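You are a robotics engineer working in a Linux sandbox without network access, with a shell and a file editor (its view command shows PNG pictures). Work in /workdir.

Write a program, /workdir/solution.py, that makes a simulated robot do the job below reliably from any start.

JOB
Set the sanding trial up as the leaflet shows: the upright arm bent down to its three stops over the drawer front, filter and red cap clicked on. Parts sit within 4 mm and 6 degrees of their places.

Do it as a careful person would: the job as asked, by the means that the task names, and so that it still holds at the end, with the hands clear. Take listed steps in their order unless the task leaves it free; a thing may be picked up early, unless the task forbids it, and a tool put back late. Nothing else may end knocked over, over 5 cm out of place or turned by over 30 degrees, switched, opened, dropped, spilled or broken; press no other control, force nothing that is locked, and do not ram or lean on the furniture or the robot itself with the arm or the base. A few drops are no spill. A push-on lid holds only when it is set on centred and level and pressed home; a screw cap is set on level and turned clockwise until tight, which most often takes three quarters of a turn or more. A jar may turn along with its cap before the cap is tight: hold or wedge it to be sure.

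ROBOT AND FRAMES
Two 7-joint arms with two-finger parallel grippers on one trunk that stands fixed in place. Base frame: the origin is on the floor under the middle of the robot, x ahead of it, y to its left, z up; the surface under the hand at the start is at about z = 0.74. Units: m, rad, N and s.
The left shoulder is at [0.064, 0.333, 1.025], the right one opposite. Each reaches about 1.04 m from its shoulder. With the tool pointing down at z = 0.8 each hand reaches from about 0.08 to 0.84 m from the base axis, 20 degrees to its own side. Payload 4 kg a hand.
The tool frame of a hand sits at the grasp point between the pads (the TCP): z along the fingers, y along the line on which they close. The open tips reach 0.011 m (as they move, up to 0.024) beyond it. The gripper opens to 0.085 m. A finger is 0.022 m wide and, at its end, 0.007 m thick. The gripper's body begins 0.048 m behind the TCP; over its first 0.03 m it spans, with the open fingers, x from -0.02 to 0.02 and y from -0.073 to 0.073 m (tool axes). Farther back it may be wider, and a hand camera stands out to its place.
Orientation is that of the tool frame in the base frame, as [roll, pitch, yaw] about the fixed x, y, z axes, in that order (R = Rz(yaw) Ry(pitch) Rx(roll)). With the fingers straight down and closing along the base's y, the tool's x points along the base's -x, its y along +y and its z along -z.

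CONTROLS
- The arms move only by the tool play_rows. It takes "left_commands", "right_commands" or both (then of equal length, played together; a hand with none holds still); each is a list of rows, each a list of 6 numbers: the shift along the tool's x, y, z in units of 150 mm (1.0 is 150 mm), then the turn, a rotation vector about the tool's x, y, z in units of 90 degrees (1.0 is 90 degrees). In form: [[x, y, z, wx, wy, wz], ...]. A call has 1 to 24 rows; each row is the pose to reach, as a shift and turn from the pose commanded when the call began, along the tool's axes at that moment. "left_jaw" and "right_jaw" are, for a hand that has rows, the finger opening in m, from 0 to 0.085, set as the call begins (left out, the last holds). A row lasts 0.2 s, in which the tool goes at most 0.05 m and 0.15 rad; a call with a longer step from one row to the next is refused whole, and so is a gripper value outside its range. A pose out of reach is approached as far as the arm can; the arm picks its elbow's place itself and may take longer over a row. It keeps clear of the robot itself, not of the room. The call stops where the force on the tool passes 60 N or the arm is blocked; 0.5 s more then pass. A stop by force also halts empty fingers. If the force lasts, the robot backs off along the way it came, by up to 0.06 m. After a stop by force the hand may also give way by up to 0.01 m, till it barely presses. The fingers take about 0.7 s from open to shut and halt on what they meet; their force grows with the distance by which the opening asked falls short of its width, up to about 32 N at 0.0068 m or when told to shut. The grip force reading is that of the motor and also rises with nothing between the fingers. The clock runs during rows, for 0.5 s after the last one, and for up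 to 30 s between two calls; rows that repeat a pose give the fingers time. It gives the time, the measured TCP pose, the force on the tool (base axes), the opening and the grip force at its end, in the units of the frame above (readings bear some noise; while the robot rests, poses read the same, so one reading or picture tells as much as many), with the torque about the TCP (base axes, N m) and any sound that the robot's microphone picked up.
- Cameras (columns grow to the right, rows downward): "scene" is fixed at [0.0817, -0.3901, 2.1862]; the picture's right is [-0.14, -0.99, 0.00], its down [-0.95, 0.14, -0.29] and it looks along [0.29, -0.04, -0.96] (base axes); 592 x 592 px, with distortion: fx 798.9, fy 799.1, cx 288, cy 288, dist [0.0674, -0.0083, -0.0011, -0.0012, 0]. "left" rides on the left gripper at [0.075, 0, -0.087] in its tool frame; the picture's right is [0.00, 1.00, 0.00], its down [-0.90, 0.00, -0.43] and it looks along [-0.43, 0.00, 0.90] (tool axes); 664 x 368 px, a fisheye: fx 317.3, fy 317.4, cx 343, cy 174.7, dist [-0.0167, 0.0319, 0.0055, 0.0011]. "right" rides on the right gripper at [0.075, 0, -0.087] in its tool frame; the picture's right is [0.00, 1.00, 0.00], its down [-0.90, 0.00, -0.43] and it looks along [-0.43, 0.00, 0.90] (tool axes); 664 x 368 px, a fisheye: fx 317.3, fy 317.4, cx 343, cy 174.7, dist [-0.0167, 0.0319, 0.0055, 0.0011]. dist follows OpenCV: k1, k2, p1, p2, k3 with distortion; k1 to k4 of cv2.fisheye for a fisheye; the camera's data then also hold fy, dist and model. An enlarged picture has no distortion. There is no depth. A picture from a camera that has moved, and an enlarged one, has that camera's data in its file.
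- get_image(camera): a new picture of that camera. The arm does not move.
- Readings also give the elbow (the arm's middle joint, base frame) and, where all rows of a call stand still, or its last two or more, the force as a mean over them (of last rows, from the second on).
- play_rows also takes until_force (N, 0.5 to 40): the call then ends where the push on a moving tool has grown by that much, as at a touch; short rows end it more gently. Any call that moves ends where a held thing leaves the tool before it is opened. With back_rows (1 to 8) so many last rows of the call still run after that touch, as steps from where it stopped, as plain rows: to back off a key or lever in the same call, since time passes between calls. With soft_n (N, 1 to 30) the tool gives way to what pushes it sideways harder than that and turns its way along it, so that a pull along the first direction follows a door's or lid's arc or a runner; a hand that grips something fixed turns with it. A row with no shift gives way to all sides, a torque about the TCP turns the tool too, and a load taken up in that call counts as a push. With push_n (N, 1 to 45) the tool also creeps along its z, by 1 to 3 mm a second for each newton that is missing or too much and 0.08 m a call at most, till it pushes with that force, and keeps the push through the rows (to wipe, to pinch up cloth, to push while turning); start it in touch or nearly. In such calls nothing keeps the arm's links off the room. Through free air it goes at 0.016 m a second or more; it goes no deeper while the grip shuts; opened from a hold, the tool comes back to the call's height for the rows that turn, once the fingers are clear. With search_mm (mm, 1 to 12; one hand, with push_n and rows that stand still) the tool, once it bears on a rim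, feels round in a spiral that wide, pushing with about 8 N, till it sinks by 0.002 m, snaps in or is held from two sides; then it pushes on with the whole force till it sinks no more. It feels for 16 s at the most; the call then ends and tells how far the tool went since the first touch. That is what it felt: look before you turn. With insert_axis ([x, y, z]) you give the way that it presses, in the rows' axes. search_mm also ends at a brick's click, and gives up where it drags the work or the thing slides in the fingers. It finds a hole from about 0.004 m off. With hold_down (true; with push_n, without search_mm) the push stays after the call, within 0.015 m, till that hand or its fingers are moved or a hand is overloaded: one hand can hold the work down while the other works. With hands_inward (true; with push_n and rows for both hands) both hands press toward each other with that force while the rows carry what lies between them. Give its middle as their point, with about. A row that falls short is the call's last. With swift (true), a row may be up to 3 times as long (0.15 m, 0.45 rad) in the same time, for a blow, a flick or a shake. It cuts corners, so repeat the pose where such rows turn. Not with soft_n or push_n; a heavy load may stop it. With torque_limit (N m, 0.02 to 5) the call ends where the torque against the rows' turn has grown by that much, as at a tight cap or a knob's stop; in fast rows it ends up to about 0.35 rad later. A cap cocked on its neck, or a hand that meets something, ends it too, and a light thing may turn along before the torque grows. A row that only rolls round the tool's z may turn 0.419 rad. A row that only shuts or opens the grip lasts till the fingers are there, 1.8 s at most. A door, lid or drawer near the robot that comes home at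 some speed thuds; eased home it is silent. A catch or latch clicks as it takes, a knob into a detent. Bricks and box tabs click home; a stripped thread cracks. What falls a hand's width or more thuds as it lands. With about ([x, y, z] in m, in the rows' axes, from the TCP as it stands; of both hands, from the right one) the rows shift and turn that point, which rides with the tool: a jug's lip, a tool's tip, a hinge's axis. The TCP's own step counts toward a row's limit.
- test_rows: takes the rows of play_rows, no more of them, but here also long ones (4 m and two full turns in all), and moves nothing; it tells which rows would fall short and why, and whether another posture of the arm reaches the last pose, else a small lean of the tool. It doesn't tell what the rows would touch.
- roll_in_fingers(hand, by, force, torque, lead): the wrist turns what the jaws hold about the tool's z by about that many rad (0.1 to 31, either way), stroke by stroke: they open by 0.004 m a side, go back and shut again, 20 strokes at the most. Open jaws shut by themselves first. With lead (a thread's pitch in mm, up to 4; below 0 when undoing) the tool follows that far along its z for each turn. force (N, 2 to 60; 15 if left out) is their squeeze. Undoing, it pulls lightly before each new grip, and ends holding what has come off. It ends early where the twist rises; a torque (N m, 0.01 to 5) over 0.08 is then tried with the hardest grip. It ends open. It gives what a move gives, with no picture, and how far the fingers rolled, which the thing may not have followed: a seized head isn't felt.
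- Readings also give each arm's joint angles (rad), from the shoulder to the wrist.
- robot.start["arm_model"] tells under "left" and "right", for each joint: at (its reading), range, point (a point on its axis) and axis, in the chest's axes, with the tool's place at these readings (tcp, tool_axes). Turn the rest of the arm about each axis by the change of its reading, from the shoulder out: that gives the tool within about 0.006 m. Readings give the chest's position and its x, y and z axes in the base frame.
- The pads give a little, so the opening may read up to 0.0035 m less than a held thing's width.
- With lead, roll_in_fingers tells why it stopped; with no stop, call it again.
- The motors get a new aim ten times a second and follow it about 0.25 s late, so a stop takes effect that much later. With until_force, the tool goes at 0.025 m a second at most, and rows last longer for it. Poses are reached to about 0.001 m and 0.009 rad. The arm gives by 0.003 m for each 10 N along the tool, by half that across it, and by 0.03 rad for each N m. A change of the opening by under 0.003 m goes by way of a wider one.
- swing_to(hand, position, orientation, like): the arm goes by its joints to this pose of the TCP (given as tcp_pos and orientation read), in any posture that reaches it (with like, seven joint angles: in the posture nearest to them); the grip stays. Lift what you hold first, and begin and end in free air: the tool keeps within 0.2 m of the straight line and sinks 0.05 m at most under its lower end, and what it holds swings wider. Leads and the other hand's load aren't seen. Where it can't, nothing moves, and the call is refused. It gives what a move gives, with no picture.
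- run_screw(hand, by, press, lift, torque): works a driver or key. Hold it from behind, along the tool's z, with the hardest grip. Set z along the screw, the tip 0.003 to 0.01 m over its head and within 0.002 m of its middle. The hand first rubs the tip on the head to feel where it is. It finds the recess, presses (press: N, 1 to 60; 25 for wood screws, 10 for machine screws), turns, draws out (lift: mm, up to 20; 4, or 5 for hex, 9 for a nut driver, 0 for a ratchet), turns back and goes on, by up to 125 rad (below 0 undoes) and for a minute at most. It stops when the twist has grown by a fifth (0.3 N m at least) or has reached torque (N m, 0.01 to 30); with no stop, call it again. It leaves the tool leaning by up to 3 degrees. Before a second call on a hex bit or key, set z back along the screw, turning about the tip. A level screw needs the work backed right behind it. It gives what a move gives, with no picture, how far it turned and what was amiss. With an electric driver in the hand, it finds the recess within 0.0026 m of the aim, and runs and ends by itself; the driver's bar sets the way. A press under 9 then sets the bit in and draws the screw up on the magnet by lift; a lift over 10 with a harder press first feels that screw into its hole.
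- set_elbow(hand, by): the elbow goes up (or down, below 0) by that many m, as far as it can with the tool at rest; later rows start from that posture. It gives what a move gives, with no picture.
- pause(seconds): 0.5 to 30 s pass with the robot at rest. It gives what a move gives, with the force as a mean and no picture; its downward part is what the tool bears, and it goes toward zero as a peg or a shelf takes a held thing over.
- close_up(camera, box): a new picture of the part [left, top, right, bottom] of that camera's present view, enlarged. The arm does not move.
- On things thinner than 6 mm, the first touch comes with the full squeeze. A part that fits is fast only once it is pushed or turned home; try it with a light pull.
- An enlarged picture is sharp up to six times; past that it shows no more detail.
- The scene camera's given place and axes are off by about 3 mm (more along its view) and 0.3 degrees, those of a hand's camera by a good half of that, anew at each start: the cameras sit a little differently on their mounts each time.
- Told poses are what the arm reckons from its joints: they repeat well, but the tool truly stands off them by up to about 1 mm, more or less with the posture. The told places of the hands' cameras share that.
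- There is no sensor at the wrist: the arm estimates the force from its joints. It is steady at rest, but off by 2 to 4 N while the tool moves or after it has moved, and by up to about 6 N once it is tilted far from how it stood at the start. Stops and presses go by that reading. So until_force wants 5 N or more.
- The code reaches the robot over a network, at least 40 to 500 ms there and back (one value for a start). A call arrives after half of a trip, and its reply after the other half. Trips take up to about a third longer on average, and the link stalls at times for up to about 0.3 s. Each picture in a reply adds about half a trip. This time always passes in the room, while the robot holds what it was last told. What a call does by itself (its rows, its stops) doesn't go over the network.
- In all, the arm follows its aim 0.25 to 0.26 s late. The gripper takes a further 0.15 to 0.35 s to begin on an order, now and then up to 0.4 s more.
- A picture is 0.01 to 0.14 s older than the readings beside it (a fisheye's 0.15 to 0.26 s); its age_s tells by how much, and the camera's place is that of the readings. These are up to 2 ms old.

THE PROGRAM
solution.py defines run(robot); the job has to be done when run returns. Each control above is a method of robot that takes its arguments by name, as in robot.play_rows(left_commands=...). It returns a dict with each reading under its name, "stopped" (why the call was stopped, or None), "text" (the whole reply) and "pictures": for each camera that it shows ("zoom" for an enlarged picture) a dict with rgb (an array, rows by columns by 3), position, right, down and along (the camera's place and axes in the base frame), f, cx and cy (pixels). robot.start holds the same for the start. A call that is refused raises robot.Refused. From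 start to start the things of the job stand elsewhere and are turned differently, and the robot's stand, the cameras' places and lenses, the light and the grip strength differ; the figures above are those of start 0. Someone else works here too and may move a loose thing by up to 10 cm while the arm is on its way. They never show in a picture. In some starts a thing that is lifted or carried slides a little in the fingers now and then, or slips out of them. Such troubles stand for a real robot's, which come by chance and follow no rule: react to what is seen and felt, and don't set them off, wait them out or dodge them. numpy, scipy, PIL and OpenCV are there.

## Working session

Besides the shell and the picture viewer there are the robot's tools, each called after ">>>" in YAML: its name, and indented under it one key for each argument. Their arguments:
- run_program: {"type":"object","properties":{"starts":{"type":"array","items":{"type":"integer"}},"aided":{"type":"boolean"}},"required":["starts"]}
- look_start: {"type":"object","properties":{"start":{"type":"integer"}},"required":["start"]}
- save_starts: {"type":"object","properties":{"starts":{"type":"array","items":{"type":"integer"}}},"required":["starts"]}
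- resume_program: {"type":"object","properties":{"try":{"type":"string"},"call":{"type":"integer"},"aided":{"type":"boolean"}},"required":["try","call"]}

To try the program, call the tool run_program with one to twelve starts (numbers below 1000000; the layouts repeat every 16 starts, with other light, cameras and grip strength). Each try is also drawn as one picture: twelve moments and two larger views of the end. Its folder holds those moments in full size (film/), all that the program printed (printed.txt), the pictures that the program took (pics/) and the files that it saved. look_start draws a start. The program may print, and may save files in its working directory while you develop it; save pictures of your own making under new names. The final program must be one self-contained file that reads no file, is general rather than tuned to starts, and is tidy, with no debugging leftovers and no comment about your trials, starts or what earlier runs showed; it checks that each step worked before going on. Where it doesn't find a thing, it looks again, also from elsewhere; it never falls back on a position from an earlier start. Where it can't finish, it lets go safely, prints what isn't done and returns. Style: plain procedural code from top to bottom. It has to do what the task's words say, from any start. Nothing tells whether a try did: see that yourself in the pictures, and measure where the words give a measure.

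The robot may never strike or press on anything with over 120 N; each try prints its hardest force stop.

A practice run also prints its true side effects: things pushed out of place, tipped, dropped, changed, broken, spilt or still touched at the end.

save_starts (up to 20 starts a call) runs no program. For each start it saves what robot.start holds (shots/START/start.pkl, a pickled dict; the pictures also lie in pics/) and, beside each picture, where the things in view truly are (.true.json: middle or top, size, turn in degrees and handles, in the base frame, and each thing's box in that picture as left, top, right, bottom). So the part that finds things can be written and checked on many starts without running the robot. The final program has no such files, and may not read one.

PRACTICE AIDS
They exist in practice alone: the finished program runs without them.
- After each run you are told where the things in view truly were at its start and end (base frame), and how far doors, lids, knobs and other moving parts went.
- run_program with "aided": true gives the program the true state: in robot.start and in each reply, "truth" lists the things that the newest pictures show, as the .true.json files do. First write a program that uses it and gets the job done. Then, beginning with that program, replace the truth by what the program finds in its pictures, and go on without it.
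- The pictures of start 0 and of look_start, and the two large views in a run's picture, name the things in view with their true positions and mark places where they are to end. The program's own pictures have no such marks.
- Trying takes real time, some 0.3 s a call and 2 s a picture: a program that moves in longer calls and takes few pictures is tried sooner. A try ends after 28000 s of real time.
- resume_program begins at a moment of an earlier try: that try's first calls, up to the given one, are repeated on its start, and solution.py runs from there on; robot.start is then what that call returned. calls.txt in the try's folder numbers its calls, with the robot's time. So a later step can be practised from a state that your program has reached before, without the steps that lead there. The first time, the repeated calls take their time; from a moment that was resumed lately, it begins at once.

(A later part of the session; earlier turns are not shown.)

```bash
cd /workdir && cat src/55_look.py src/60_fit.py src/65_find.py
```

```text
# ---------------------------------------------------------------- choosing views

def view_options(points, ranges, slant, unlike, solids):
    """Tool poses from which the points are in plain view, at best from the given slant to the
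    vertical and from another side than the earlier views."""
    points = np.reshape(points, (-1, 3))
    centre = points.mean(0)
    lens = S.lens_place["left"]
    options = []
    for rank, distance in enumerate(ranges):
        for yaw in np.arange(0, 360, 15) * DEG:
            for pitch in np.array([-25, -12, 0, 12, 30, 45, 62]) * DEG:
                camera = tool_axes(yaw, pitch) @ lens
                sight = apply(turn(camera[:3, 0] * 4 * DEG), camera[:3, 2])
                origin = centre - distance * sight
                sameness = sum(max(0, 1 - np.arccos(np.clip(sight @ unit(centre - old), -1, 1)) / (42 * DEG))
                               for old in unlike)
                cost = 0.6 * rank + 2 * abs(np.arccos(-sight[2]) - slant) + 0.8 * max(pitch, 0) + 6 * sameness
                options.append(SimpleNamespace(cost=cost, origin=origin,
                                               path=[shifted(tool_axes(yaw, pitch), origin - camera[:3, 3])]))
    for option in options:
        option.cost += 8 * hidden(option.origin, points, solids).mean()
    return options


def go_look(points, ranges, slant=25 * DEG, unlike=(), hands=None, skip=()):
    """Bring a hand's camera to a view of the points, and return that hand."""
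    options = view_options(points, ranges, slant, unlike, scene_solids(skip))
    choice = choose(options, hand_balls(0.085), airspace_solids(), hands or S.hands, least=0.025)
    if choice is None:
        raise Trouble("no hand can get a view")
    travel(choice.hand, choice.posture)
    if opening_of(choice.hand) < 0.08 and S.held[choice.hand] is None:
        set_jaw(choice.hand, 0.085)
    return choice.hand


# ---------------------------------------------------------------- measuring the bed

def find_hole(view, guess, reach):
    """Middle of the hole within reach of the guess, in the guess's level plane, or None."""
    step, radius = 0.00025, 0.0043
    size = reach + 0.008
    points = guess + grid((-size, size), (-size, size), 0, step)
    if not inside(view, project(view, guess + circle(0.007, 8))).all():
        return None
    image = grey(view)
    pattern = (np.linalg.norm(grid((-0.007, 0.0071), (-0.007, 0.0071), 0, step), axis=2) > radius).astype(np.float32)
    _, score, _, (column, row) = cv2.minMaxLoc(cv2.matchTemplate(sample(view, image, points), pattern, cv2.TM_CCOEFF_NORMED))
    if score < 0.75:
        return None
    middle = points[row + len(pattern) // 2, column + len(pattern) // 2]
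    spokes, radii = circle(1, 32), np.arange(0.003, 0.0058, 0.00005)
    profiles = cv2.GaussianBlur(sample(view, image, middle + spokes[:, None] * radii[:, None]), (9, 1), 2.5)
    edges = radii[np.gradient(profiles, axis=1).argmax(1)]
    fit = least_squares(lambda p: (spokes[:, :2] @ p[:2] + p[2] - edges) * 1e3, [0, 0, radius],
                        loss="cauchy", f_scale=0.15)
    return middle + [*fit.x[:2], 0] if abs(fit.x[2] - radius) < 0.0007 else None


def small_move(values):
    return frame(values[:3] * 1e-3) @ turn(values[3:] * 1e-3)


def adjust_cameras():
    """Fit the bed's pose and the errors of the camera mounts to all sightings of the holes."""
    start = S.bed

    def unpack(values):
        bed = start @ small_move(np.array([values[0], values[1], 0, 0, 0, values[2]]))
        return bed, {"left": small_move(values[3:9]), "right": small_move(values[9:15])}

    def misses(values):
        bed, mounts = unpack(values)
        sags = values[15:].reshape(-1, 6)
        rows = [values[3:15] / 2.5, (sags / [0.5, 0.5, 0.5, 1, 1, 1]).ravel()]
        for (view, holes, pixels), sag in zip(S.sightings, sags):
            view.pose = view.told @ mounts[view.name] @ small_move(sag)
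            rows.append((project(view, apply(bed, holes)) - pixels).ravel() / 0.5)
        return np.concatenate(rows)

    S.bed, mounts = unpack(least_squares(misses, np.zeros(15 + 6 * len(S.sightings)), loss="soft_l1", f_scale=2).x)
    S.mounts.update(mounts)


def calibrate(hand):
    """Look at the bed's holes from several sides, to learn how this hand's camera really sits."""
    origins, greys = [], []
    for _ in range(6):
        try:
            go_look(on_bed(BED_HOLES), [0.21, 0.27], 28 * DEG, origins, [hand])
        except Trouble:
            break
        view = close_up(hand, on_bed(BED_HOLES), 0.022)
        origins.append(view.pose[:3, 3])
        found = [find_hole(view, hole, 0.014) for hole in on_bed(BED_HOLES)]
        seen = [i for i, hole in enumerate(found) if hole is not None]
        if len(seen) >= 4:
            face = sample(view, view.rgb, on_bed(grid((-0.11, 0.02), (-0.055, -0.005), BED_Z, 0.004)))
            greys.append(np.median(face, axis=(0, 1)) + 4)
            S.greys[hand] = np.median(greys, axis=0)
            S.sightings.append((view, BED_HOLES[seen], project(view, [found[i] for i in seen])))
            adjust_cameras()
        if len(greys) == 4:
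            break
    return len(greys) >= 3


def wake_up(robot):
    S.robot, S.reading, S.random = robot, dict(robot.start), np.random.default_rng(0)
    S.arms = {hand: read_arm(hand) for hand in HANDS}
    S.parked = {hand: parking_posture(hand) for hand in HANDS}
    S.mounts = {name: np.eye(4) for name in ("scene",) + HANDS}
    S.lenses = {name: as_view(robot.start["pictures"][name], name) for name in S.mounts}
    S.lens_place = {hand: np.linalg.inv(tool(hand)) @ S.lenses[hand].told for hand in HANDS}
    S.held, S.way_out, S.greys, S.overlooked = dict.fromkeys(HANDS), dict.fromkeys(HANDS), {}, {}
    S.bed, S.busy, S.parts, S.sightings, S.bend, S.clicked = None, None, [], [], np.zeros(3), False


def overviews():
    """Sets of pictures of the whole bench: those of the start, then new ones with the arms raised."""
    yield S.lenses.values()
    for hand in HANDS:
        glide(hand, shifted(tool(hand), Z * max(1.22 - tool(hand)[2, 3], 0)))
        park(hand)
    yield [snapshot("scene")]
    for y in (0, -0.45, 0.45):
        yield [snapshot(go_look([0.5, y, BED_Z], [0.62, 0.7], hands=HANDS))]


def find_bed():
    for views in overviews():
        S.bed, _ = max((match_bed(view) for view in views), key=lambda match: match[1])
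        if S.bed is not None:
            break
    else:
        raise Stuck("the bed is nowhere to be seen")
    S.last_seen = on_bed(NEST)
    S.rail = S.bed @ frame([0.322, 0.185, TABLE_Z + 0.009])
    S.leaflets = [S.bed @ frame([x, 0.15, TABLE_Z]) for x in (-0.12, 0.0)]


# ---------------------------------------------------------------- measuring a part

def ramp(values, low, high):
    return np.clip((values - low) / (high - low), 0, 1)


def likeness(view, colour):
    """An image that steps up by about one on the way into a thing of this colour. Colours are
    taken relative to the grey of the bed."""
    if colour not in view.maps:
        raw = cv2.GaussianBlur(view.rgb.astype(np.float32), (0, 0), 1.2 if view.model is None else 0.6)
        red, green, blue = np.moveaxis(np.log((raw + 4) / S.greys[view.name]), 2, 0)
        warm, yellow = red - green, green - blue
        golden = ramp(yellow - 1.3 * warm, 0.25, 0.5)
        view.maps[colour] = {
            "orange": lambda: ramp(warm, 0.28, 0.52) * ramp(yellow - 0.68 * warm, -0.15, 0) * (1 - golden),
            "red": lambda: ramp(warm, 0.35, 0.7) * ramp(0.68 * warm - yellow, -0.1, 0.05),
            "gold": lambda: np.maximum(golden, ramp(raw[..., :2].min(2), 235, 250)),
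            "white": lambda: 2 * np.maximum(green, -0.4) - 6 * np.clip(yellow - 0.1, 0, 0.2),
            "black": lambda: np.maximum(-1.2 * green, -0.2) - 2.5 * np.clip(yellow, 0, 0.35),
            "cream": lambda: ramp(yellow, 0.03, 0.06) * ramp(yellow, 0.24, 0.16) * ramp(green, -0.6, -0.3),
            "pale": lambda: ramp(yellow, 0.34, 0.24) * ramp(green, -0.9, -0.6),
            "paper": lambda: ramp(yellow, 0.3, 0.12),
            "beech": lambda: 2 * warm + 2 * yellow + green,
            "any": lambda: np.dstack([green, 2 * warm, 2 * yellow]),
        }[colour]().astype(np.float32)
    return view.maps[colour]


def outline(view, pieces, pose):
    """Points of the part that lie on its outline in this view, with the outline's normals."""
    points, normals = [], []
    for piece in pieces:
        pixels = project(view, apply(pose, piece))
        hull = cv2.convexHull(pixels.astype(np.float32), returnPoints=False)[:, 0]
        sides = pixels[np.roll(hull, -1)] - pixels[hull]
        ends = np.append(0, np.cumsum(np.linalg.norm(sides, axis=1) ** 0.8 + 1e-6))
        side, share = np.divmod(np.interp((np.arange(72) + 0.5) / 72 * ends[-1], ends, np.arange(len(ends))), 1)
        side = side.astype(int)
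        points.append(piece[hull[side]] + share[:, None] * (piece[np.roll(hull, -1)[side]] - piece[hull[side]]))
        normals.append(unit(sides[side] @ [[0, -1], [1, 0]]))
    return np.vstack(points), np.vstack(normals)


def profiles_across(view, colour, places, normals, reach):
    """How much the likeness drops, going outward, at offsets within reach of each place. Also
    returns those offsets, the places' pixels, and the pixels per metre there."""
    pixels = project(view, places)
    scale = view.focal[0] / np.linalg.norm(places - view.pose[:3, 3], axis=1)
    half = max(0.0004, 1.5 / scale.mean())
    offsets = np.linspace(-1, 1, 61) * (reach + half)
    probes = pixels[:, None] + normals[:, None] * (scale[:, None] * offsets)[..., None]
    values = cv2.remap(likeness(view, colour), probes.astype(np.float32), None, cv2.INTER_LINEAR,
                       borderMode=cv2.BORDER_REPLICATE)
    span = max(1, int(round(half / (offsets[1] - offsets[0]))))
    drops = cv2.blur(values[:, :-2 * span] - values[:, 2 * span:], (span // 2 * 2 + 1, 1))
    return drops, offsets[span:-span], pixels, scale


def find_edges(view, kind, pose, reach):
    """For points on the part's outline, the strongest edge within reach along the normal."""
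    points, normals = outline(view, kind.pieces, pose)
    drops, offsets, pixels, scale = profiles_across(view, kind.colour, apply(pose, points), normals, reach)
    miss = offsets[(drops * (1 - 0.2 * (offsets / offsets[-1]) ** 2)).argmax(1)]
    shown = inside(view, pixels, 3)
    return SimpleNamespace(points=points, normals=normals, scale=scale, miss=miss, shown=shown,
                           targets=pixels + normals * (scale * miss)[:, None],
                           weights=ramp(drops.max(1), 0.1, 0.35) * shown)


def support(view, kind, pose):
    """The share of the part's outline that the picture bears out."""
    edges = find_edges(view, kind, pose, 0.003 if view.model else 0.0015)
    near = np.exp(-(edges.miss / max(0.0006, 1.5 / edges.scale.mean())) ** 2)
    return (edges.weights * near).sum() / max(edges.shown.sum(), 0.6 * len(near))


def pleat_support(view, pose):
    """The share of the filter's side, between its black ends, that shows as pale pleats."""
    facing = unit(apply(np.linalg.inv(pose), view.pose[:3, 3]) * [1, 1, 0])
    rim = np.array([apply(turn(Z * angle), 0.014 * facing) for angle in np.linspace(-0.7, 0.7, 9)])
    side = rim + np.linspace(0.016, 0.039, 8)[:, None, None] * Z
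    return sample(view, likeness(view, "pale"), apply(pose, side)).mean()


def mark_support(view, kind, pose):
    """Above zero if the pins, the hole or the pleats show where this pose would have them, else below."""
    if kind.name == "filter":
        return pleat_support(view, pose) - 0.7
    if not kind.marks:
        return 0.0
    points, normals = outline(view, kind.marks, pose)
    drops, _, pixels, _ = profiles_across(view, "any", apply(pose, points), normals, 0.0007)
    body = cv2.convexHull(project(view, apply(pose, kind.pieces[0])).astype(np.float32))
    beyond = np.array([cv2.pointPolygonTest(body, pixel.tolist(), True) < -4 for pixel in pixels])
    from_below = (view.pose[:3, 3] - pose[:3, 3]) @ pose[:3, 2] < -0.02
    shown = (beyond | from_below) & inside(view, pixels, 3)
    return np.mean(shown * (ramp(np.linalg.norm(drops, axis=2).max(1), 0.1, 0.4) - 0.55))


def fit_pose(views, kind, pose, reaches=(0.012, 0.008, 0.006, 0.004, 0.003, 0.002, 0.001, 0.001), prior=None):
    """Move the pose until the part's outline lies on the edges in all views; the prior, if any,
    gives further residuals for a pose. The arm is not quite where it reckons, so with several
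    views each camera may shift a little. Returns the pose and the views so shifted."""
    about = frame(Z * kind.height / 2)
    shifts = np.zeros(2 * len(views))
    damping = np.diag([1e-2] * 3 + [4e-5] * 3 + [1e-2 if len(views) > 1 else 1e6] * len(shifts))

    def moved(change):
        places = (shifts + change[6:]).reshape(-1, 2) * 1e-3
        return (pose @ about @ small_move(change[:6]) @ np.linalg.inv(about),
                [SimpleNamespace(**{**vars(view), "pose": view.pose @ frame([*place, 0])})
                 for view, place in zip(views, places)])

    def misses(change):
        there, cameras = moved(change)
        rows = [((project(camera, apply(there, edges.points)) - edges.targets) * edges.normals).sum(1)
                / edges.scale * 1e3 for camera, edges in zip(cameras, found)]
        return np.concatenate(rows + [2.5 * (shifts + change[6:]), prior(there) if prior else []])

    for reach in reaches:
        change = np.zeros(len(damping))
        found = [find_edges(camera, kind, pose, reach) for camera in moved(change)[1]]
        weights = np.concatenate([edges.weights for edges in found])
        start = misses(change)
        rates = np.column_stack([(misses(0.1 * step) - start) / 0.1 for step in np.eye(len(change))])
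        for spread in np.array([1000, 700, 500, 350, 300, 300]) * reach:
            left = (start + rates @ change)[:len(weights)]
            trust = np.append(weights / (1 + (left / spread) ** 2), np.ones(len(start) - len(weights)))
            change = -np.linalg.solve(rates.T @ (rates * trust[:, None]) + damping, rates.T @ (trust * start))
        pose, cameras = moved(change)
        shifts = shifts + change[6:]
    return pose, cameras


def near_pose(pose, place, axes, shift, twist):
    """A prior: the point of the part at that place stays within about shift (m), and the part
    turns by about twist (rad) at most, along and about each of the given axes."""
    local = apply(np.linalg.inv(pose), place)
    return lambda there: np.append((apply(there, local) - place) @ axes / shift,
                                   pose[:3, :3] @ turn_between(pose, there) @ axes / twist)


def first_guesses(kind, heading):
    """Orientations from which a fit reaches every way in which such a part may lie."""
    if kind.length:
        rolls = range(0, 360, 30) if kind.name == "fence" else (0, -20, 20, -40, 40)
        return [turn(Z * heading) @ turn(X * roll * DEG) for roll in rolls]
    tilt = (40 if kind.name == "ring" else 90) * DEG
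    return [np.eye(4), turn(X * np.pi)] + [turn(Z * (heading + yaw)) @ turn(X * tilt)
                                           for yaw in np.arange(0, 360, 45) * DEG]


def tidy_pose(kind, pose):
    """A round part's pose with its y level; one that is all but plumb is taken as plumb."""
    axis, centre = pose[:3, 2], apply(pose, Z * kind.height / 2)
    if kind.length:
        return pose
    tilt = np.arccos(np.clip(abs(axis[2]) if kind.name == "ring" else axis[2], -1, 1))
    if np.sin(tilt) < np.sin(6 * DEG):
        axes = frame(axes=S.bed[:3, :3]) @ turn(Y * np.pi * (tilt > 1))
    else:
        axis = axis * np.sign(axis[2]) if kind.name == "ring" else axis
        axes = turn(Z * np.arctan2(axis[1], axis[0])) @ turn(Y * tilt)
    return frame(centre) @ axes @ frame(-Z * kind.height / 2)


def rate_fit(views, kind, guess, solids):
    """Fit a resting part from this first pose; returns a score of about one at best, and the pose."""
    pose, cameras = fit_pose(views, kind, guess)
    afloat = distances(apply(pose, corners(kind)), solids).min()
    score = np.mean([support(view, kind, pose) + 0.6 * mark_support(view, kind, pose) for view in cameras])
    return score - 0.25 * ramp(afloat, 0.0015, 0.006), tidy_pose(kind, pose)


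def best_fit(views, kind, place, orientations, solids):
    """The likeliest pose of a part seen about there, its score, and its lead over the best fit
    that points another way."""
    fits = [rate_fit(views, kind, frame(place + Z * rise) @ axes @ frame(-eye_catcher(kind, axes)), solids)
            for rise in (-0.008, 0, 0.008) for axes in orientations]
    centre = apply(max(fits, key=lambda fit: fit[0])[1], Z * kind.height / 2)
    fits += [rate_fit(views, kind, frame(centre) @ axes @ frame(-Z * kind.height / 2), solids) for axes in orientations]
    score, pose = max(fits, key=lambda fit: fit[0])
    rival = max([value for value, there in fits if there[:3, 2] @ pose[:3, 2] < np.cos(30 * DEG)], default=0)
    return pose, score, score - rival


# ---------------------------------------------------------------- finding things on the bench

SURVEY_SPOTS = [(0.27, -0.07), (0.2, 0.13), (0.0, 0.08), (-0.02, -0.1), (-0.3, -0.05), (-0.28, 0.1)]
OUTER_SPOTS = [(0.4, -0.05), (-0.15, 0.0), (-0.42, 0.0)]
LEAFLET = SimpleNamespace(colour="paper", height=0.0, pieces=[squared((0.21, 0.04, 0)) + Y * 0.04])
RAIL = SimpleNamespace(colour="beech", height=0.0, pieces=[squared((0.023, 0.1, 0.009))])


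def look_over(spots):
    """A wide picture of each spot, from another side than the last times."""
    views = []
    for spot in spots:
        origins = S.overlooked.setdefault(spot, [])
        try:
            hand = go_look(on_bed([*spot, BED_Z] + circle(0.06, 6)), [0.34, 0.40], 20 * DEG, origins[-3:])
        except Trouble:
            continue
        views.append(snapshot(hand))
        origins.append(views[-1].pose[:3, 3])
    return views


def fit_flat(views, shape, guesses):
    """The best score and pose for a thing that can only shift and turn on the table."""
    fits = []
    for guess in guesses:
        prior = near_pose(guess, guess[:3, 3], np.eye(3), [0.1, 0.1, 1e-5], [1e-4, 1e-4, 1])
        pose, cameras = fit_pose(views, shape, guess, (0.02, 0.015, 0.01, 0.006, 0.004, 0.003), prior)
        fits.append((sum(support(view, shape, pose) for view in cameras), pose))
    return max(fits, key=lambda fit: fit[0])


def find_neighbours(views):
    """Measure where the leaflet and the nearest door rail stand, to keep clear of them."""
    lean = turn(X * 60 * DEG)
    score, pose = fit_flat(views, LEAFLET, [S.bed @ frame([x, y, TABLE_Z]) @ lean
                                            for x in (-0.12, -0.06, 0) for y in (0.155, 0.18, 0.205)])
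    if score > 0.6:
        S.leaflets = [pose @ lean.T]
    score, pose = fit_flat(views, RAIL, [S.bed @ frame([x, y, TABLE_Z + 0.009])
                                         for x in (0.3, 0.322, 0.344) for y in (0.16, 0.185, 0.21)])
    if score > 0.6:
        S.rail = pose


def blobs(view, kind, look):
    """Patches of the picture that may be a part of this kind."""
    colour, level, least, most = look
    mask = cv2.morphologyEx(np.uint8(likeness(view, colour) > 0.45), cv2.MORPH_OPEN, np.ones((3, 3)))
    tall = leaflet_solids() + sum(link_solids(S.bend), [])
    found = []
    for contour in cv2.findContours(mask, cv2.RETR_LIST, cv2.CHAIN_APPROX_NONE)[0]:
        pixels = contour[:, 0].astype(float)
        if len(pixels) < 12 or not inside(view, pixels, 2).all() or cv2.contourArea(contour, True) > 0:
            continue
        rim = np.float32(at_height(view, pixels, level)[:, :2] * 1e3)
        (x, y), sides, angle = cv2.minAreaRect(rim)
        place = np.array([x / 1e3, y / 1e3, level])
        sight, local = unit(place - view.pose[:3, 3]), in_bed(place)
        area = cv2.contourArea(rim) * -sight[2]
        if (least < area < most and (max(sides) > 90) == bool(kind.length) and sight[2] < -0.6
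                and (local[:2] > np.subtract(TABLE_CORNER, 0.02)).all() and (local[:2] < [0.56, 0.36]).all()
                and not hidden(view.pose[:3, 3], place + sight * (0.755 - level) / sight[2], tall, 0)[0]):
            found.append(SimpleNamespace(place=place, sight=sight, area=area,
                                         heading=(angle + 90 * (sides[1] > sides[0])) * DEG))
    return found


def candidates(views, kind, look):
    """Places and headings at which a part of this kind seems to lie; the plainest first."""
    found = sorted(sum((blobs(view, kind, look) for view in views), []), key=lambda blob: -blob.area)
    groups = []
    while found:
        near = [np.linalg.norm(blob.place - found[0].place) < max(0.02, kind.length / 3, 0.7 * kind.width)
                for blob in found]
        groups.append([blob for blob, close in zip(found, near) if close])
        found = [blob for blob, close in zip(found, near) if not close]
    places = []
    for group in sorted(groups, key=lambda group: -sum(blob.area for blob in group)):
        across = [np.eye(3) - 0.98 * np.outer(blob.sight, blob.sight) for blob in group]
        places.append((np.linalg.solve(sum(across), sum(a @ blob.place for a, blob in zip(across, group))),
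                       group[0].heading))
    return places


def measure(kind, place, orientations, skip=()):
    """The pose of the part seen about there, from two or three close views; None if it isn't there."""
    points = place + apply(orientations[0], circle(0.012, 4) + np.outer([1, 0, -1, 0], X * 0.4 * kind.length))
    views = []
    for slant in np.array([33, 45, 45]) * DEG:
        hand = go_look(points, [0.22, 0.28, 0.33], slant, [view.pose[:3, 3] for view in views], skip=skip)
        views.append(close_up(hand, points, 0.035 if kind.height > 0.03 else 0.025))
        if len(views) > 1:
            pose, score, lead = best_fit(views, kind, place, orientations, scene_solids(skip))
            if score < 0.35 or (score > 0.72 and lead > 0.1):
                break
    return pose if score > 0.58 else None


def is_known(kind, place):
    return any(part.kind is kind and distances(place, [part_solid(part)])[0] < 0.006 for part in S.parts)


def missing(kind):
    return kind.count - sum(part.kind is kind for part in S.parts)


def take_stock(views):
    """Measure the parts that these wide pictures show and that are not yet known."""
    queue = []
    for kind in KINDS.values():
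        for rarity, look in enumerate(kind.looks):
            fresh = [spot for spot in candidates(views, kind, look) if not is_known(kind, spot[0])]
            queue += [(max(rank + 1 - missing(kind), 0) + rarity / 2, -in_bed(place)[0], kind, place, heading)
                      for rank, (place, heading) in enumerate(fresh[:missing(kind) + 3])]
    for _, _, kind, place, heading in sorted(queue, key=lambda entry: entry[:2]):
        if missing(kind) and not is_known(kind, place):
            try:
                pose = measure(kind, place, first_guesses(kind, heading))
            except Trouble:
                continue
            if pose is not None and not is_known(kind, apply(pose, Z * kind.height / 2)):
                S.parts.append(SimpleNamespace(kind=kind, pose=pose, placed=False, in_hand=None))


def search_for(kind):
    """Look for the missing parts of this kind: first round where one was last seen, then everywhere."""
    x, y, _ = np.round(in_bed(S.last_seen), 2)
    for spots in ([(x, y), (x, y)], SURVEY_SPOTS, SURVEY_SPOTS + OUTER_SPOTS):
        take_stock(look_over(spots))
        if not missing(kind):
            return
    raise Stuck(f"a {kind.name} is nowhere to be seen")
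```

```bash
cd /workdir && cat src/70_plan.py src/80_handle.py
```

```text
# ---------------------------------------------------------------- planning a carry

PLAY = 0.007
SPINS = np.array([turn(Z * angle) for angle in np.arange(0, 360, 15) * DEG])
STAGE_SPOTS = [(-0.045, -0.03, BED_Z), (-0.1, 0.055, BED_Z), (0.0, 0.055, BED_Z), (0.085, -0.065, BED_Z),
               (-0.215, -0.07, BOARD_Z), (-0.215, 0.0, BOARD_Z), (-0.215, 0.07, BOARD_Z), (0.215, 0.04, BOARD_Z),
               (0.33, -0.06, TABLE_Z)]


def stack_height():
    return KINDS["ring"].height * len(parts_of(KINDS["ring"], True))


def seats(kind):
    """The places where the next part of this kind belongs."""
    head = link_frames(STOPS)[2]
    if kind.name == "fence":
        places = [on_bed(FENCE_HOLES.mean(0))]
    elif kind.name == "dog":
        places = [hole for hole in on_bed(DOG_HOLES)
                  if all(np.linalg.norm(dog.pose[:3, 3] - hole) > 0.01 for dog in parts_of(kind, True))]
    elif kind.name == "drawer front":
        places = [on_bed(NEST)]
    elif kind.name == "filter":
        places = [apply(head, PORT)]
    else:
        places = [apply(head, POST - Z * stack_height())]
    return np.array([frame(place, S.bed[:3, :3]) for place in places])


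def final_goals(kind):
    """Poses in which to let go of the part."""
    return frame(Z * kind.slide) @ (seats(kind)[:, None] @ SPINS[::12 if kind.length else 1]).reshape(-1, 4, 4)


def attitudes(kind):
    """The ways in which the part can rest on the bench, in groups, the nearest to upright first."""
    quarter = np.pi / 2
    if kind.name == "fence":
        return [[turn(Y * quarter), turn(-Y * quarter)], [turn(X * quarter), turn(-X * quarter), turn(X * np.pi)]]
    if kind.name in ("drawer front", "ring"):
        return [[np.eye(4)]]
    groups = [[np.eye(4)], [turn(Y * quarter), turn(Y * quarter) @ turn(Z * np.pi)]]
    return groups[1:] if kind.name == "dog" else groups


def stage_goals(part, group):
    """Poses at free spots in which the part can be put down to be gripped anew."""
    points, solids, poses = corners(part.kind), scene_solids([part]), []
    for spot in on_bed(STAGE_SPOTS):
        for axes in (frame(axes=S.bed[:3, :3]) @ SPINS[:, None] @ np.array(group)).reshape(-1, 4, 4):
            pose = axes @ frame(-Z * part.kind.height / 2)
            pose = shifted(pose, spot - Z * apply(pose, points)[:, 2].min())
            under = apply(pose, points) * [1, 1, 0] + Z * spot[2]
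            if (distances(under + Z * 0.012, solids).min() > 0.0115
                    and np.mean(distances(under, solids).min(1) < 0.001) > 0.9):
                poses.append(pose)
    return np.reshape(poses, (-1, 4, 4))


def stances(part):
    """Poses in which the part may be taken to lie, with their costs: a round part at any spin,
    the fence also a little rolled, since the closing fingers roll it."""
    if not part.kind.length:
        return part.pose @ SPINS, np.zeros(len(SPINS))
    rolls = np.array([0, -6, 6, -11, 11, -16, 16] if part.kind.name == "fence" else [0])
    about = frame(Z * part.kind.height / 2)
    return np.array([part.pose @ about @ turn(X * roll * DEG) @ np.linalg.inv(about) for roll in rolls]), 0.07 * abs(rolls)


def pinches(kind, askew):
    """(cost, frame, pitch) for the ways to pinch a part; the fingers close along the frame's y.
    A round part may be taken askew where it only has to be lifted out of a tight spot."""
    waist = Z * np.mean(kind.waist)
    if not kind.length:
        return [(skew / 45 + 4 * abs(np.sin(2 * skew * DEG)), frame(waist) @ turn(X * side * skew * DEG), pitch)
                for skew in (range(0, 91, 15) if askew else [0]) for side in ((1, -1) if skew % 90 else (1,))
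                for pitch in np.arange(-180, 180, 15) * DEG]
    if kind.name == "drawer front":
        return [(0, frame(waist) @ spin, pitch * DEG) for spin in SPINS[::12] for pitch in (-15, 0, 15)]
    return [(25 * abs(x), frame(waist + X * x) @ turn(X * roll) @ spin, pitch)
            for x in (0, -0.025, 0.025) for roll in np.arange(0, 360, 45) * DEG for spin in SPINS[::12]
            for pitch in np.arange(-75, 76, 15) * DEG]


def awkwardness(hand, poses, steepest=0.7):
    """The cost of the tool leaning, of one finger standing lower than the other, and of a long reach."""
    tilt, slope = np.arccos(np.clip(-poses[..., 2, 2], -1, 1)), np.abs(poses[..., 2, 1])
    spare = spare_reach(hand, poses @ frame(-Z * 0.022))
    costs = (tilt / (45 * DEG)) ** 2 + 6 * slope + 60 * np.maximum(0.04 - spare, 0)
    return np.where((tilt < 82 * DEG) & (slope < steepest) & (spare > 0.008), costs, np.inf)


def jaw_balls(width):
    """The hand, both opened round a thing of this width and shut on it."""
    shut = hand_balls(width - 0.003)
    return np.vstack([hand_balls(width + PLAY), shut[shut[:, 3] == 0]])


def grips(hand, part, goals, solids, askew):
    """Ways to hold the part that suit both where it lies and one of the goals, the cheapest first."""
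    kind, solids, found = part.kind, np.array(solids), []
    sideways, depth = np.reshape(np.meshgrid(np.arange(-8, 9, 2), np.arange(-5, 13)), (2, -1)) * 1e-3
    lying = stances(part)
    steepest = 0.7 if askew or kind.name == "drawer front" else 0.3
    for cost, pinch, pitch in pinches(kind, askew):
        hold = pinch @ tool_axes(0, pitch)
        span = apply(np.linalg.inv(hold), np.vstack(kind.pieces + kind.marks * (not kind.length)))[:, 1]
        hold, width = hold @ frame(Y * (span.min() + span.max()) / 2), np.ptp(span)
        ends = [(poses @ hold, costs + awkwardness(hand, poses @ hold, steepest))
                for poses, costs in (lying, (goals, 0))]
        if any(np.isinf(costs).all() for _, costs in ends):
            continue
        balls, reach = jaw_balls(width), tip_reach(width)
        line = np.linspace(-0.5, 0.5, 15)[:, None] * np.ptp(kind.waist) * hold[2, :3]
        cover = (ramp(0.011 - np.abs(line[:, :1] - sideways), 0, 0.002) * ramp(depth - line[:, 2:], -0.0005, 0.001)).mean(0)
        keep = (cover > (0.3 if np.ptp(line[:, 1]) < 1e-4 else 0.8)) & (depth < line[:, 2].max() + 0.006)
        offsets = np.array([frame([x, 0, z - reach]) for x, z in zip(sideways[keep], depth[keep])])
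        own = cost - 4 * np.log(cover[keep]) + (sideways[keep] / 0.006) ** 2 - 40 * depth[keep]
        totals = own.copy()
        for poses, costs in ends:
            gaps = hand_gaps(poses @ frame(-Z * reach), balls, solids)
            rank = np.argsort(costs + crowding(gaps + 0.004, -0.006))[:10]
            near = gaps[rank].min(0) < max(0.025, gaps[rank].min() + 0.001)
            totals += (costs[rank, None] + crowding(hand_gaps(poses[rank, None] @ offsets, balls, solids[near]))).min(0)
        best = np.argmin(totals)
        in_hand = np.linalg.inv(hold @ offsets[best])
        palm = balls[balls[:, 3] > 0.01]
        room = np.linalg.norm(apply(in_hand, corners(kind))[:, None] - palm[:, :3], axis=2) - palm[:, 3]
        if np.isfinite(totals[best]) and room.min() > -0.002:
            found.append(SimpleNamespace(total=totals[best], cost=own[best], in_hand=in_hand, width=width))
    return sorted(found, key=lambda grip: grip.total)


def hover(hand, pose, balls, rise):
    """The pose raised into free air; at a long reach it also comes a little toward the shoulder."""
    lowest = (apply(pose, balls[:, :3])[:, 2] - balls[:, 3]).min()
    inward = -unit(wrist_lines(hand, pose[None])[0][0] * [1, 1, 0]) * (spare_reach(hand, pose[None])[0] < 0.03)
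    return shifted(pose, (Z + 0.2 * inward) * max(rise, HOVER_Z - lowest))


def grip_options(hand, kind, grip, poses, costs, loaded_first):
    """For each pose of the part, the tool's path: in along its own axis and straight up with the
    part, or the other way round."""
    balls = hand_balls(grip.width + PLAY)
    loaded = np.vstack([balls, load_balls(SimpleNamespace(kind=kind, in_hand=grip.in_hand))])
    tools = poses @ np.linalg.inv(grip.in_hand)
    options = []
    for pose, there, cost in zip(poses, tools, costs + awkwardness(hand, tools)):
        if np.isfinite(cost):
            back = there @ frame(-Z * 0.035)
            lifted = shifted(there, Z * 0.03)
            path = [hover(hand, back, balls, 0.025), back, there, lifted, hover(hand, lifted, loaded, 0.03)]
            options.append(SimpleNamespace(cost=cost, pose=pose, path=path[::-1] if loaded_first else path))
    return options


def plan_carry(part, goals, askew=False):
    """The cheapest grip, pick-up and put-down that bring the part to one of the goals, or None."""
    if not len(goals):
        return None
    solids, best = scene_solids([part]), None
    for hand in S.hands:
        for grip in grips(hand, part, goals, solids, askew)[:24]:
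            if best is not None and grip.total > best.total - 2.0:
                break
            balls = jaw_balls(grip.width)
            pick = choose(grip_options(hand, part.kind, grip, *stances(part), False), balls, solids, [hand])
            put = pick and choose(grip_options(hand, part.kind, grip, goals, 0, True), balls, solids, [hand])
            if put and (best is None or grip.cost + pick.total + put.total < best.total):
                best = SimpleNamespace(total=grip.cost + pick.total + put.total, hand=hand, grip=grip,
                                       pick=pick, put=put, goals=goals, final=False)
    return best


def plan_ahead(part, regrips):
    """The first carry on a way to the part's seat on which it is put down so many times."""
    if not regrips:
        carry = plan_carry(part, final_goals(part.kind))
        if carry is not None:
            carry.final = True
        return carry
    for group in attitudes(part.kind):
        goals = stage_goals(part, group)
        for _ in range(6):
            carry = plan_carry(part, goals)
            if carry is None:
                break
            staged = SimpleNamespace(**{**vars(part), "pose": carry.put.pose})
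            known, S.parts = S.parts, [staged if one is part else one for one in S.parts]
            onward = plan_ahead(staged, regrips - 1)
            S.parts = known
            if onward is not None:
                carry.goals = carry.put.pose[None]
                return carry
            alike = goals[:, :3, 2] @ carry.put.pose[:3, 2] > np.cos(40 * DEG)
            near = np.linalg.norm(goals[:, :3, 3] - carry.put.pose[:3, 3], axis=1) < 0.2
            goals = goals[~(alike & near)]
    return None


def plan_way(part):
    """The next carry for the part: toward its seat, else just as it lies to a free spot, else None."""
    for regrips in range(3):
        carry = plan_ahead(part, regrips)
        if carry is not None:
            return carry
    return plan_carry(part, stage_goals(part, [frame(axes=S.bed[:3, :3].T @ part.pose[:3, :3])]), askew=True)


# ---------------------------------------------------------------- checking a part

def glance(hand, kind, pose, prior, wide_prior=None):
    """The part's pose refitted to one close view from where the hand is, or None if it isn't there.
    A fit close to the given pose is preferred unless one farther off is clearly better."""
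    view = close_up(hand, apply(pose, corners(kind)), 0.015)
    near = fit_pose([view], kind, pose, (0.002, 0.0015, 0.001, 0.001), prior)[0]
    far = fit_pose([view], kind, pose, (0.006, 0.004, 0.003, 0.002, 0.001, 0.001), wide_prior or prior)[0]
    pose = far if support(view, kind, far) > 1.4 * support(view, kind, near) else near
    return pose if support(view, kind, pose) > 0.35 else None


def apart(kind, first, second):
    """How far the ends of a part's axis lie apart in two poses."""
    ends = np.array([X, -X]) * kind.length / 2 if kind.length else np.array([Z * kind.height, 0 * Z])
    return np.linalg.norm(apply(first, ends) - apply(second, ends), axis=1).max()


def lose(part, why):
    """Give up what is known about the part, and the attempt with it."""
    forget(part)
    raise Trouble(f"the {part.kind.name} {why}")


def seen_in_place(hand, part):
    """Whether a close view from where the hand is shows the top of a placed part where it belongs."""
    top = SimpleNamespace(**{**vars(part.kind), "pieces": part.kind.pieces[:1]})
    prior = near_pose(part.pose, middle(part), np.eye(3), [0.001, 0.001, 0.001], [0.02] * 3)
    seen = glance(hand, top, part.pose, prior)
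    return seen is not None and apart(part.kind, seen, part.pose) < 0.0025


def doubtful(parts):
    """Those of the placed parts that none of three views shows in place."""
    origins = []
    while parts and len(origins) < 3:
        tops = [apply(part.pose, Z * part.kind.height) for part in parts]
        hand = go_look(tops, [0.22, 0.28, 0.33], 35 * DEG, origins)
        origins.append(camera_pose(hand)[:3, 3])
        parts = [part for part in parts if not seen_in_place(hand, part)]
    return parts


def find_again(part):
    """Measure a part anew about where it was let go."""
    heading = np.arctan2(part.pose[1, 0], part.pose[0, 0])
    guesses = [frame(axes=part.pose[:3, :3])] + first_guesses(part.kind, heading)
    S.last_seen = middle(part)
    pose = measure(part.kind, apply(part.pose, eye_catcher(part.kind, part.pose)), guesses, [part])
    if pose is None:
        lose(part, "has not stayed where it was let go")
    if not part.placed or apart(part.kind, pose, part.pose) > 0.003:
        part.pose, part.placed = pose, False


def check_places(parts):
    """See that the parts are in their places; one that isn't counts as loose again."""
    parts = doubtful(parts)
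    if parts and S.bend.any():
        bend_joint(2)
        parts = doubtful(parts)
    for part in parts:
        find_again(part)


# ---------------------------------------------------------------- handling a part

def feel_to(hand, goal, force=7):
    """Move gently toward the pose, up to a touch. Returns how far short of it the tool ends."""
    glide(hand, goal, 0.005, until_force=force)
    return np.linalg.norm(tool(hand)[:3, 3] - goal[:3, 3])


def leave(hand):
    """Take the hand back into free air by the way noted for that."""
    way, S.way_out[hand] = S.way_out[hand], []
    if way:
        glide(hand, way, 0.02)


def pick_up(part, carry):
    hand, kind, path = carry.hand, part.kind, carry.pick.path
    S.last_seen = middle(part)
    travel(hand, carry.pick.posture)
    set_jaw(hand, carry.grip.width + PLAY)
    S.way_out[hand] = path[:1]
    settle(hand, path[1], 0.02)
    twist = [0.005, 0.005, 0.05 * kind.length + 0.005]
    seen = glance(hand, kind, part.pose, near_pose(part.pose, middle(part), np.eye(3), [0.01, 0.01, 0.0003], twist))
    if seen is None or apart(kind, seen, part.pose) > 0.006:
        lose(part, "is no longer where it was")
    path = seen @ np.linalg.inv(part.pose) @ np.array(path)
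    settle(hand, path[1])
    S.way_out[hand] = [path[1], path[0]]
    if feel_to(hand, path[2]) > 0.002:
        lose(part, "could not be reached")
    narrowest = carry.grip.width if kind.length else min(carry.grip.width, kind.width, kind.height)
    set_jaw(hand, max(narrowest - 0.009, 0))
    S.pinched = opening_of(hand)
    if not (carry.grip.width if carry.final else narrowest) - 0.006 < S.pinched < carry.grip.width + 0.002:
        set_jaw(hand, carry.grip.width + PLAY)
        lose(part, "is not between the fingers")
    part.in_hand = carry.grip.in_hand
    S.held[hand], S.way_out[hand] = part, list(path[3:])
    measure_hold(hand, np.cross(Z, path[2][:3, 1]))
    leave(hand)
    check_grip(hand)


def check_grip(hand):
    part = S.held[hand]
    if opening_of(hand) < S.pinched - 0.004:
        S.held[hand] = None
        lose(part, "slipped out of the fingers")
    S.last_seen = tool(hand)[:3, 3]


def measure_hold(hand, loose):
    """Refit how the part sits in the fingers, where it is likeliest to be off along the loose
    direction. Returns how far that is from what was thought, or None if it cannot be made out."""
    part, pose = S.held[hand], tool(hand)
    thought = pose @ part.in_hand
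    pinch = apply(pose, Z * (tip_reach(S.pinched) - 0.004))
    across = unit(np.cross(pose[:3, 1], loose))
    axes = np.column_stack([across, pose[:3, 1], np.cross(across, pose[:3, 1])])
    seen = glance(hand, part.kind, thought, near_pose(thought, pinch, axes, [0.0002, 0.0003, 0.001], 0.012),
                  near_pose(thought, pinch, axes, [0.001, 0.0003, 0.003], [0.01, 0.05, 0.01]))
    check_grip(hand)
    if seen is None:
        return None
    part.in_hand = np.linalg.inv(pose) @ seen
    return apart(part.kind, thought, seen)


def bring(hand, goals):
    """Carry the held part above one of the goals. Returns that goal, the tool's path to it, and
    whether the part was seen to sit in the fingers as that path needs."""
    part = S.held[hand]
    grip = SimpleNamespace(width=S.pinched + 0.002)
    for _ in range(3):
        grip.in_hand = part.in_hand
        put = choose(grip_options(hand, part.kind, grip, goals, 0, True), jaw_balls(grip.width),
                     scene_solids([part]), [hand], least=0.0005)
        if put is None:
            raise Trouble(f"the {part.kind.name} cannot be put down as it is held")
        travel(hand, put.posture)
        check_grip(hand)
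        slid = measure_hold(hand, Z)
        if slid is None or slid < 0.003:
            break
    path = put.pose @ np.linalg.inv(part.in_hand) @ np.linalg.inv(put.path[2]) @ np.array(put.path)
    return put.pose, path, slid is not None and slid < 0.003


def let_go(hand, path):
    """Open the fingers and draw them back to the last pose but one of the path."""
    set_jaw(hand, S.pinched + 0.002 + PLAY)
    S.held[hand], S.way_out[hand] = None, [path[4]]
    glide(hand, tool(hand) @ np.linalg.inv(path[2]) @ path[3], 0.01)


def set_down(hand, goals):
    """Put the held part down at a free spot, and measure how it has come to rest."""
    part = S.held[hand]
    goal, path, _ = bring(hand, goals)
    S.way_out[hand] = [path[1], path[0]]
    settle(hand, shifted(path[2], Z * 0.015), 0.02)
    feel_to(hand, shifted(path[2], -Z * 0.001), 5)
    let_go(hand, path)
    part.pose = goal
    leave(hand)
    find_again(part)


def engagement(kind):
    """How far the part slides between or on its guides, down to its seat."""
    if kind.name in ("ring", "cap"):
        return POST_LENGTH - stack_height()
    return PORT_LENGTH if kind.name == "filter" else 0.014


def push_down(hand, force, **options):
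    down = (-Z @ tool(hand)[:3, :3]).tolist()
    note(S.robot.play_rows(**{hand + "_commands": [[0] * 6] * 10}, push_n=force, insert_axis=down, **options))


def insert(hand, kind, home):
    """Lower the held part until the tool is at the home pose: gently, then with a push, then
    feeling round for the way in. Returns whether the part went in."""
    settle(hand, shifted(home, Z * (engagement(kind) - kind.slide + 0.009)), 0.02)
    S.clicked = False
    feel_to(hand, home)
    for force, options in ((20 if kind.clicks else 13, {}), (20 if kind.clicks else 9, {"search_mm": 4}), (None, {})):
        check_grip(hand)
        left = tool(hand)[2, 3] - home[2, 3]
        if S.clicked if kind.clicks else left < 0.003:
            return True
        if force:
            push_down(hand, force, **options)
    if kind.clicks and left < 0.006:
        push_down(hand, 35)
        return S.clicked or tool(hand)[2, 3] - home[2, 3] < 0.001
    return False


def seat(hand):
    """Put the held part in its place, and see that it is there."""
    part = S.held[hand]
    for _ in range(2):
        goal, path, sits_well = bring(hand, final_goals(part.kind))
        if not sits_well:
            raise Trouble(f"the {part.kind.name} does not sit well in the fingers")
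        S.way_out[hand] = [path[1], path[0]]
        if insert(hand, part.kind, path[2]):
            break
        leave(hand)
    else:
        raise Trouble(f"the {part.kind.name} did not go in")
    let_go(hand, path)
    part.pose, part.placed = shifted(goal, -Z * part.kind.slide), True
    seen = seen_in_place(hand, part)
    leave(hand)
    if not seen:
        check_places([part])
```

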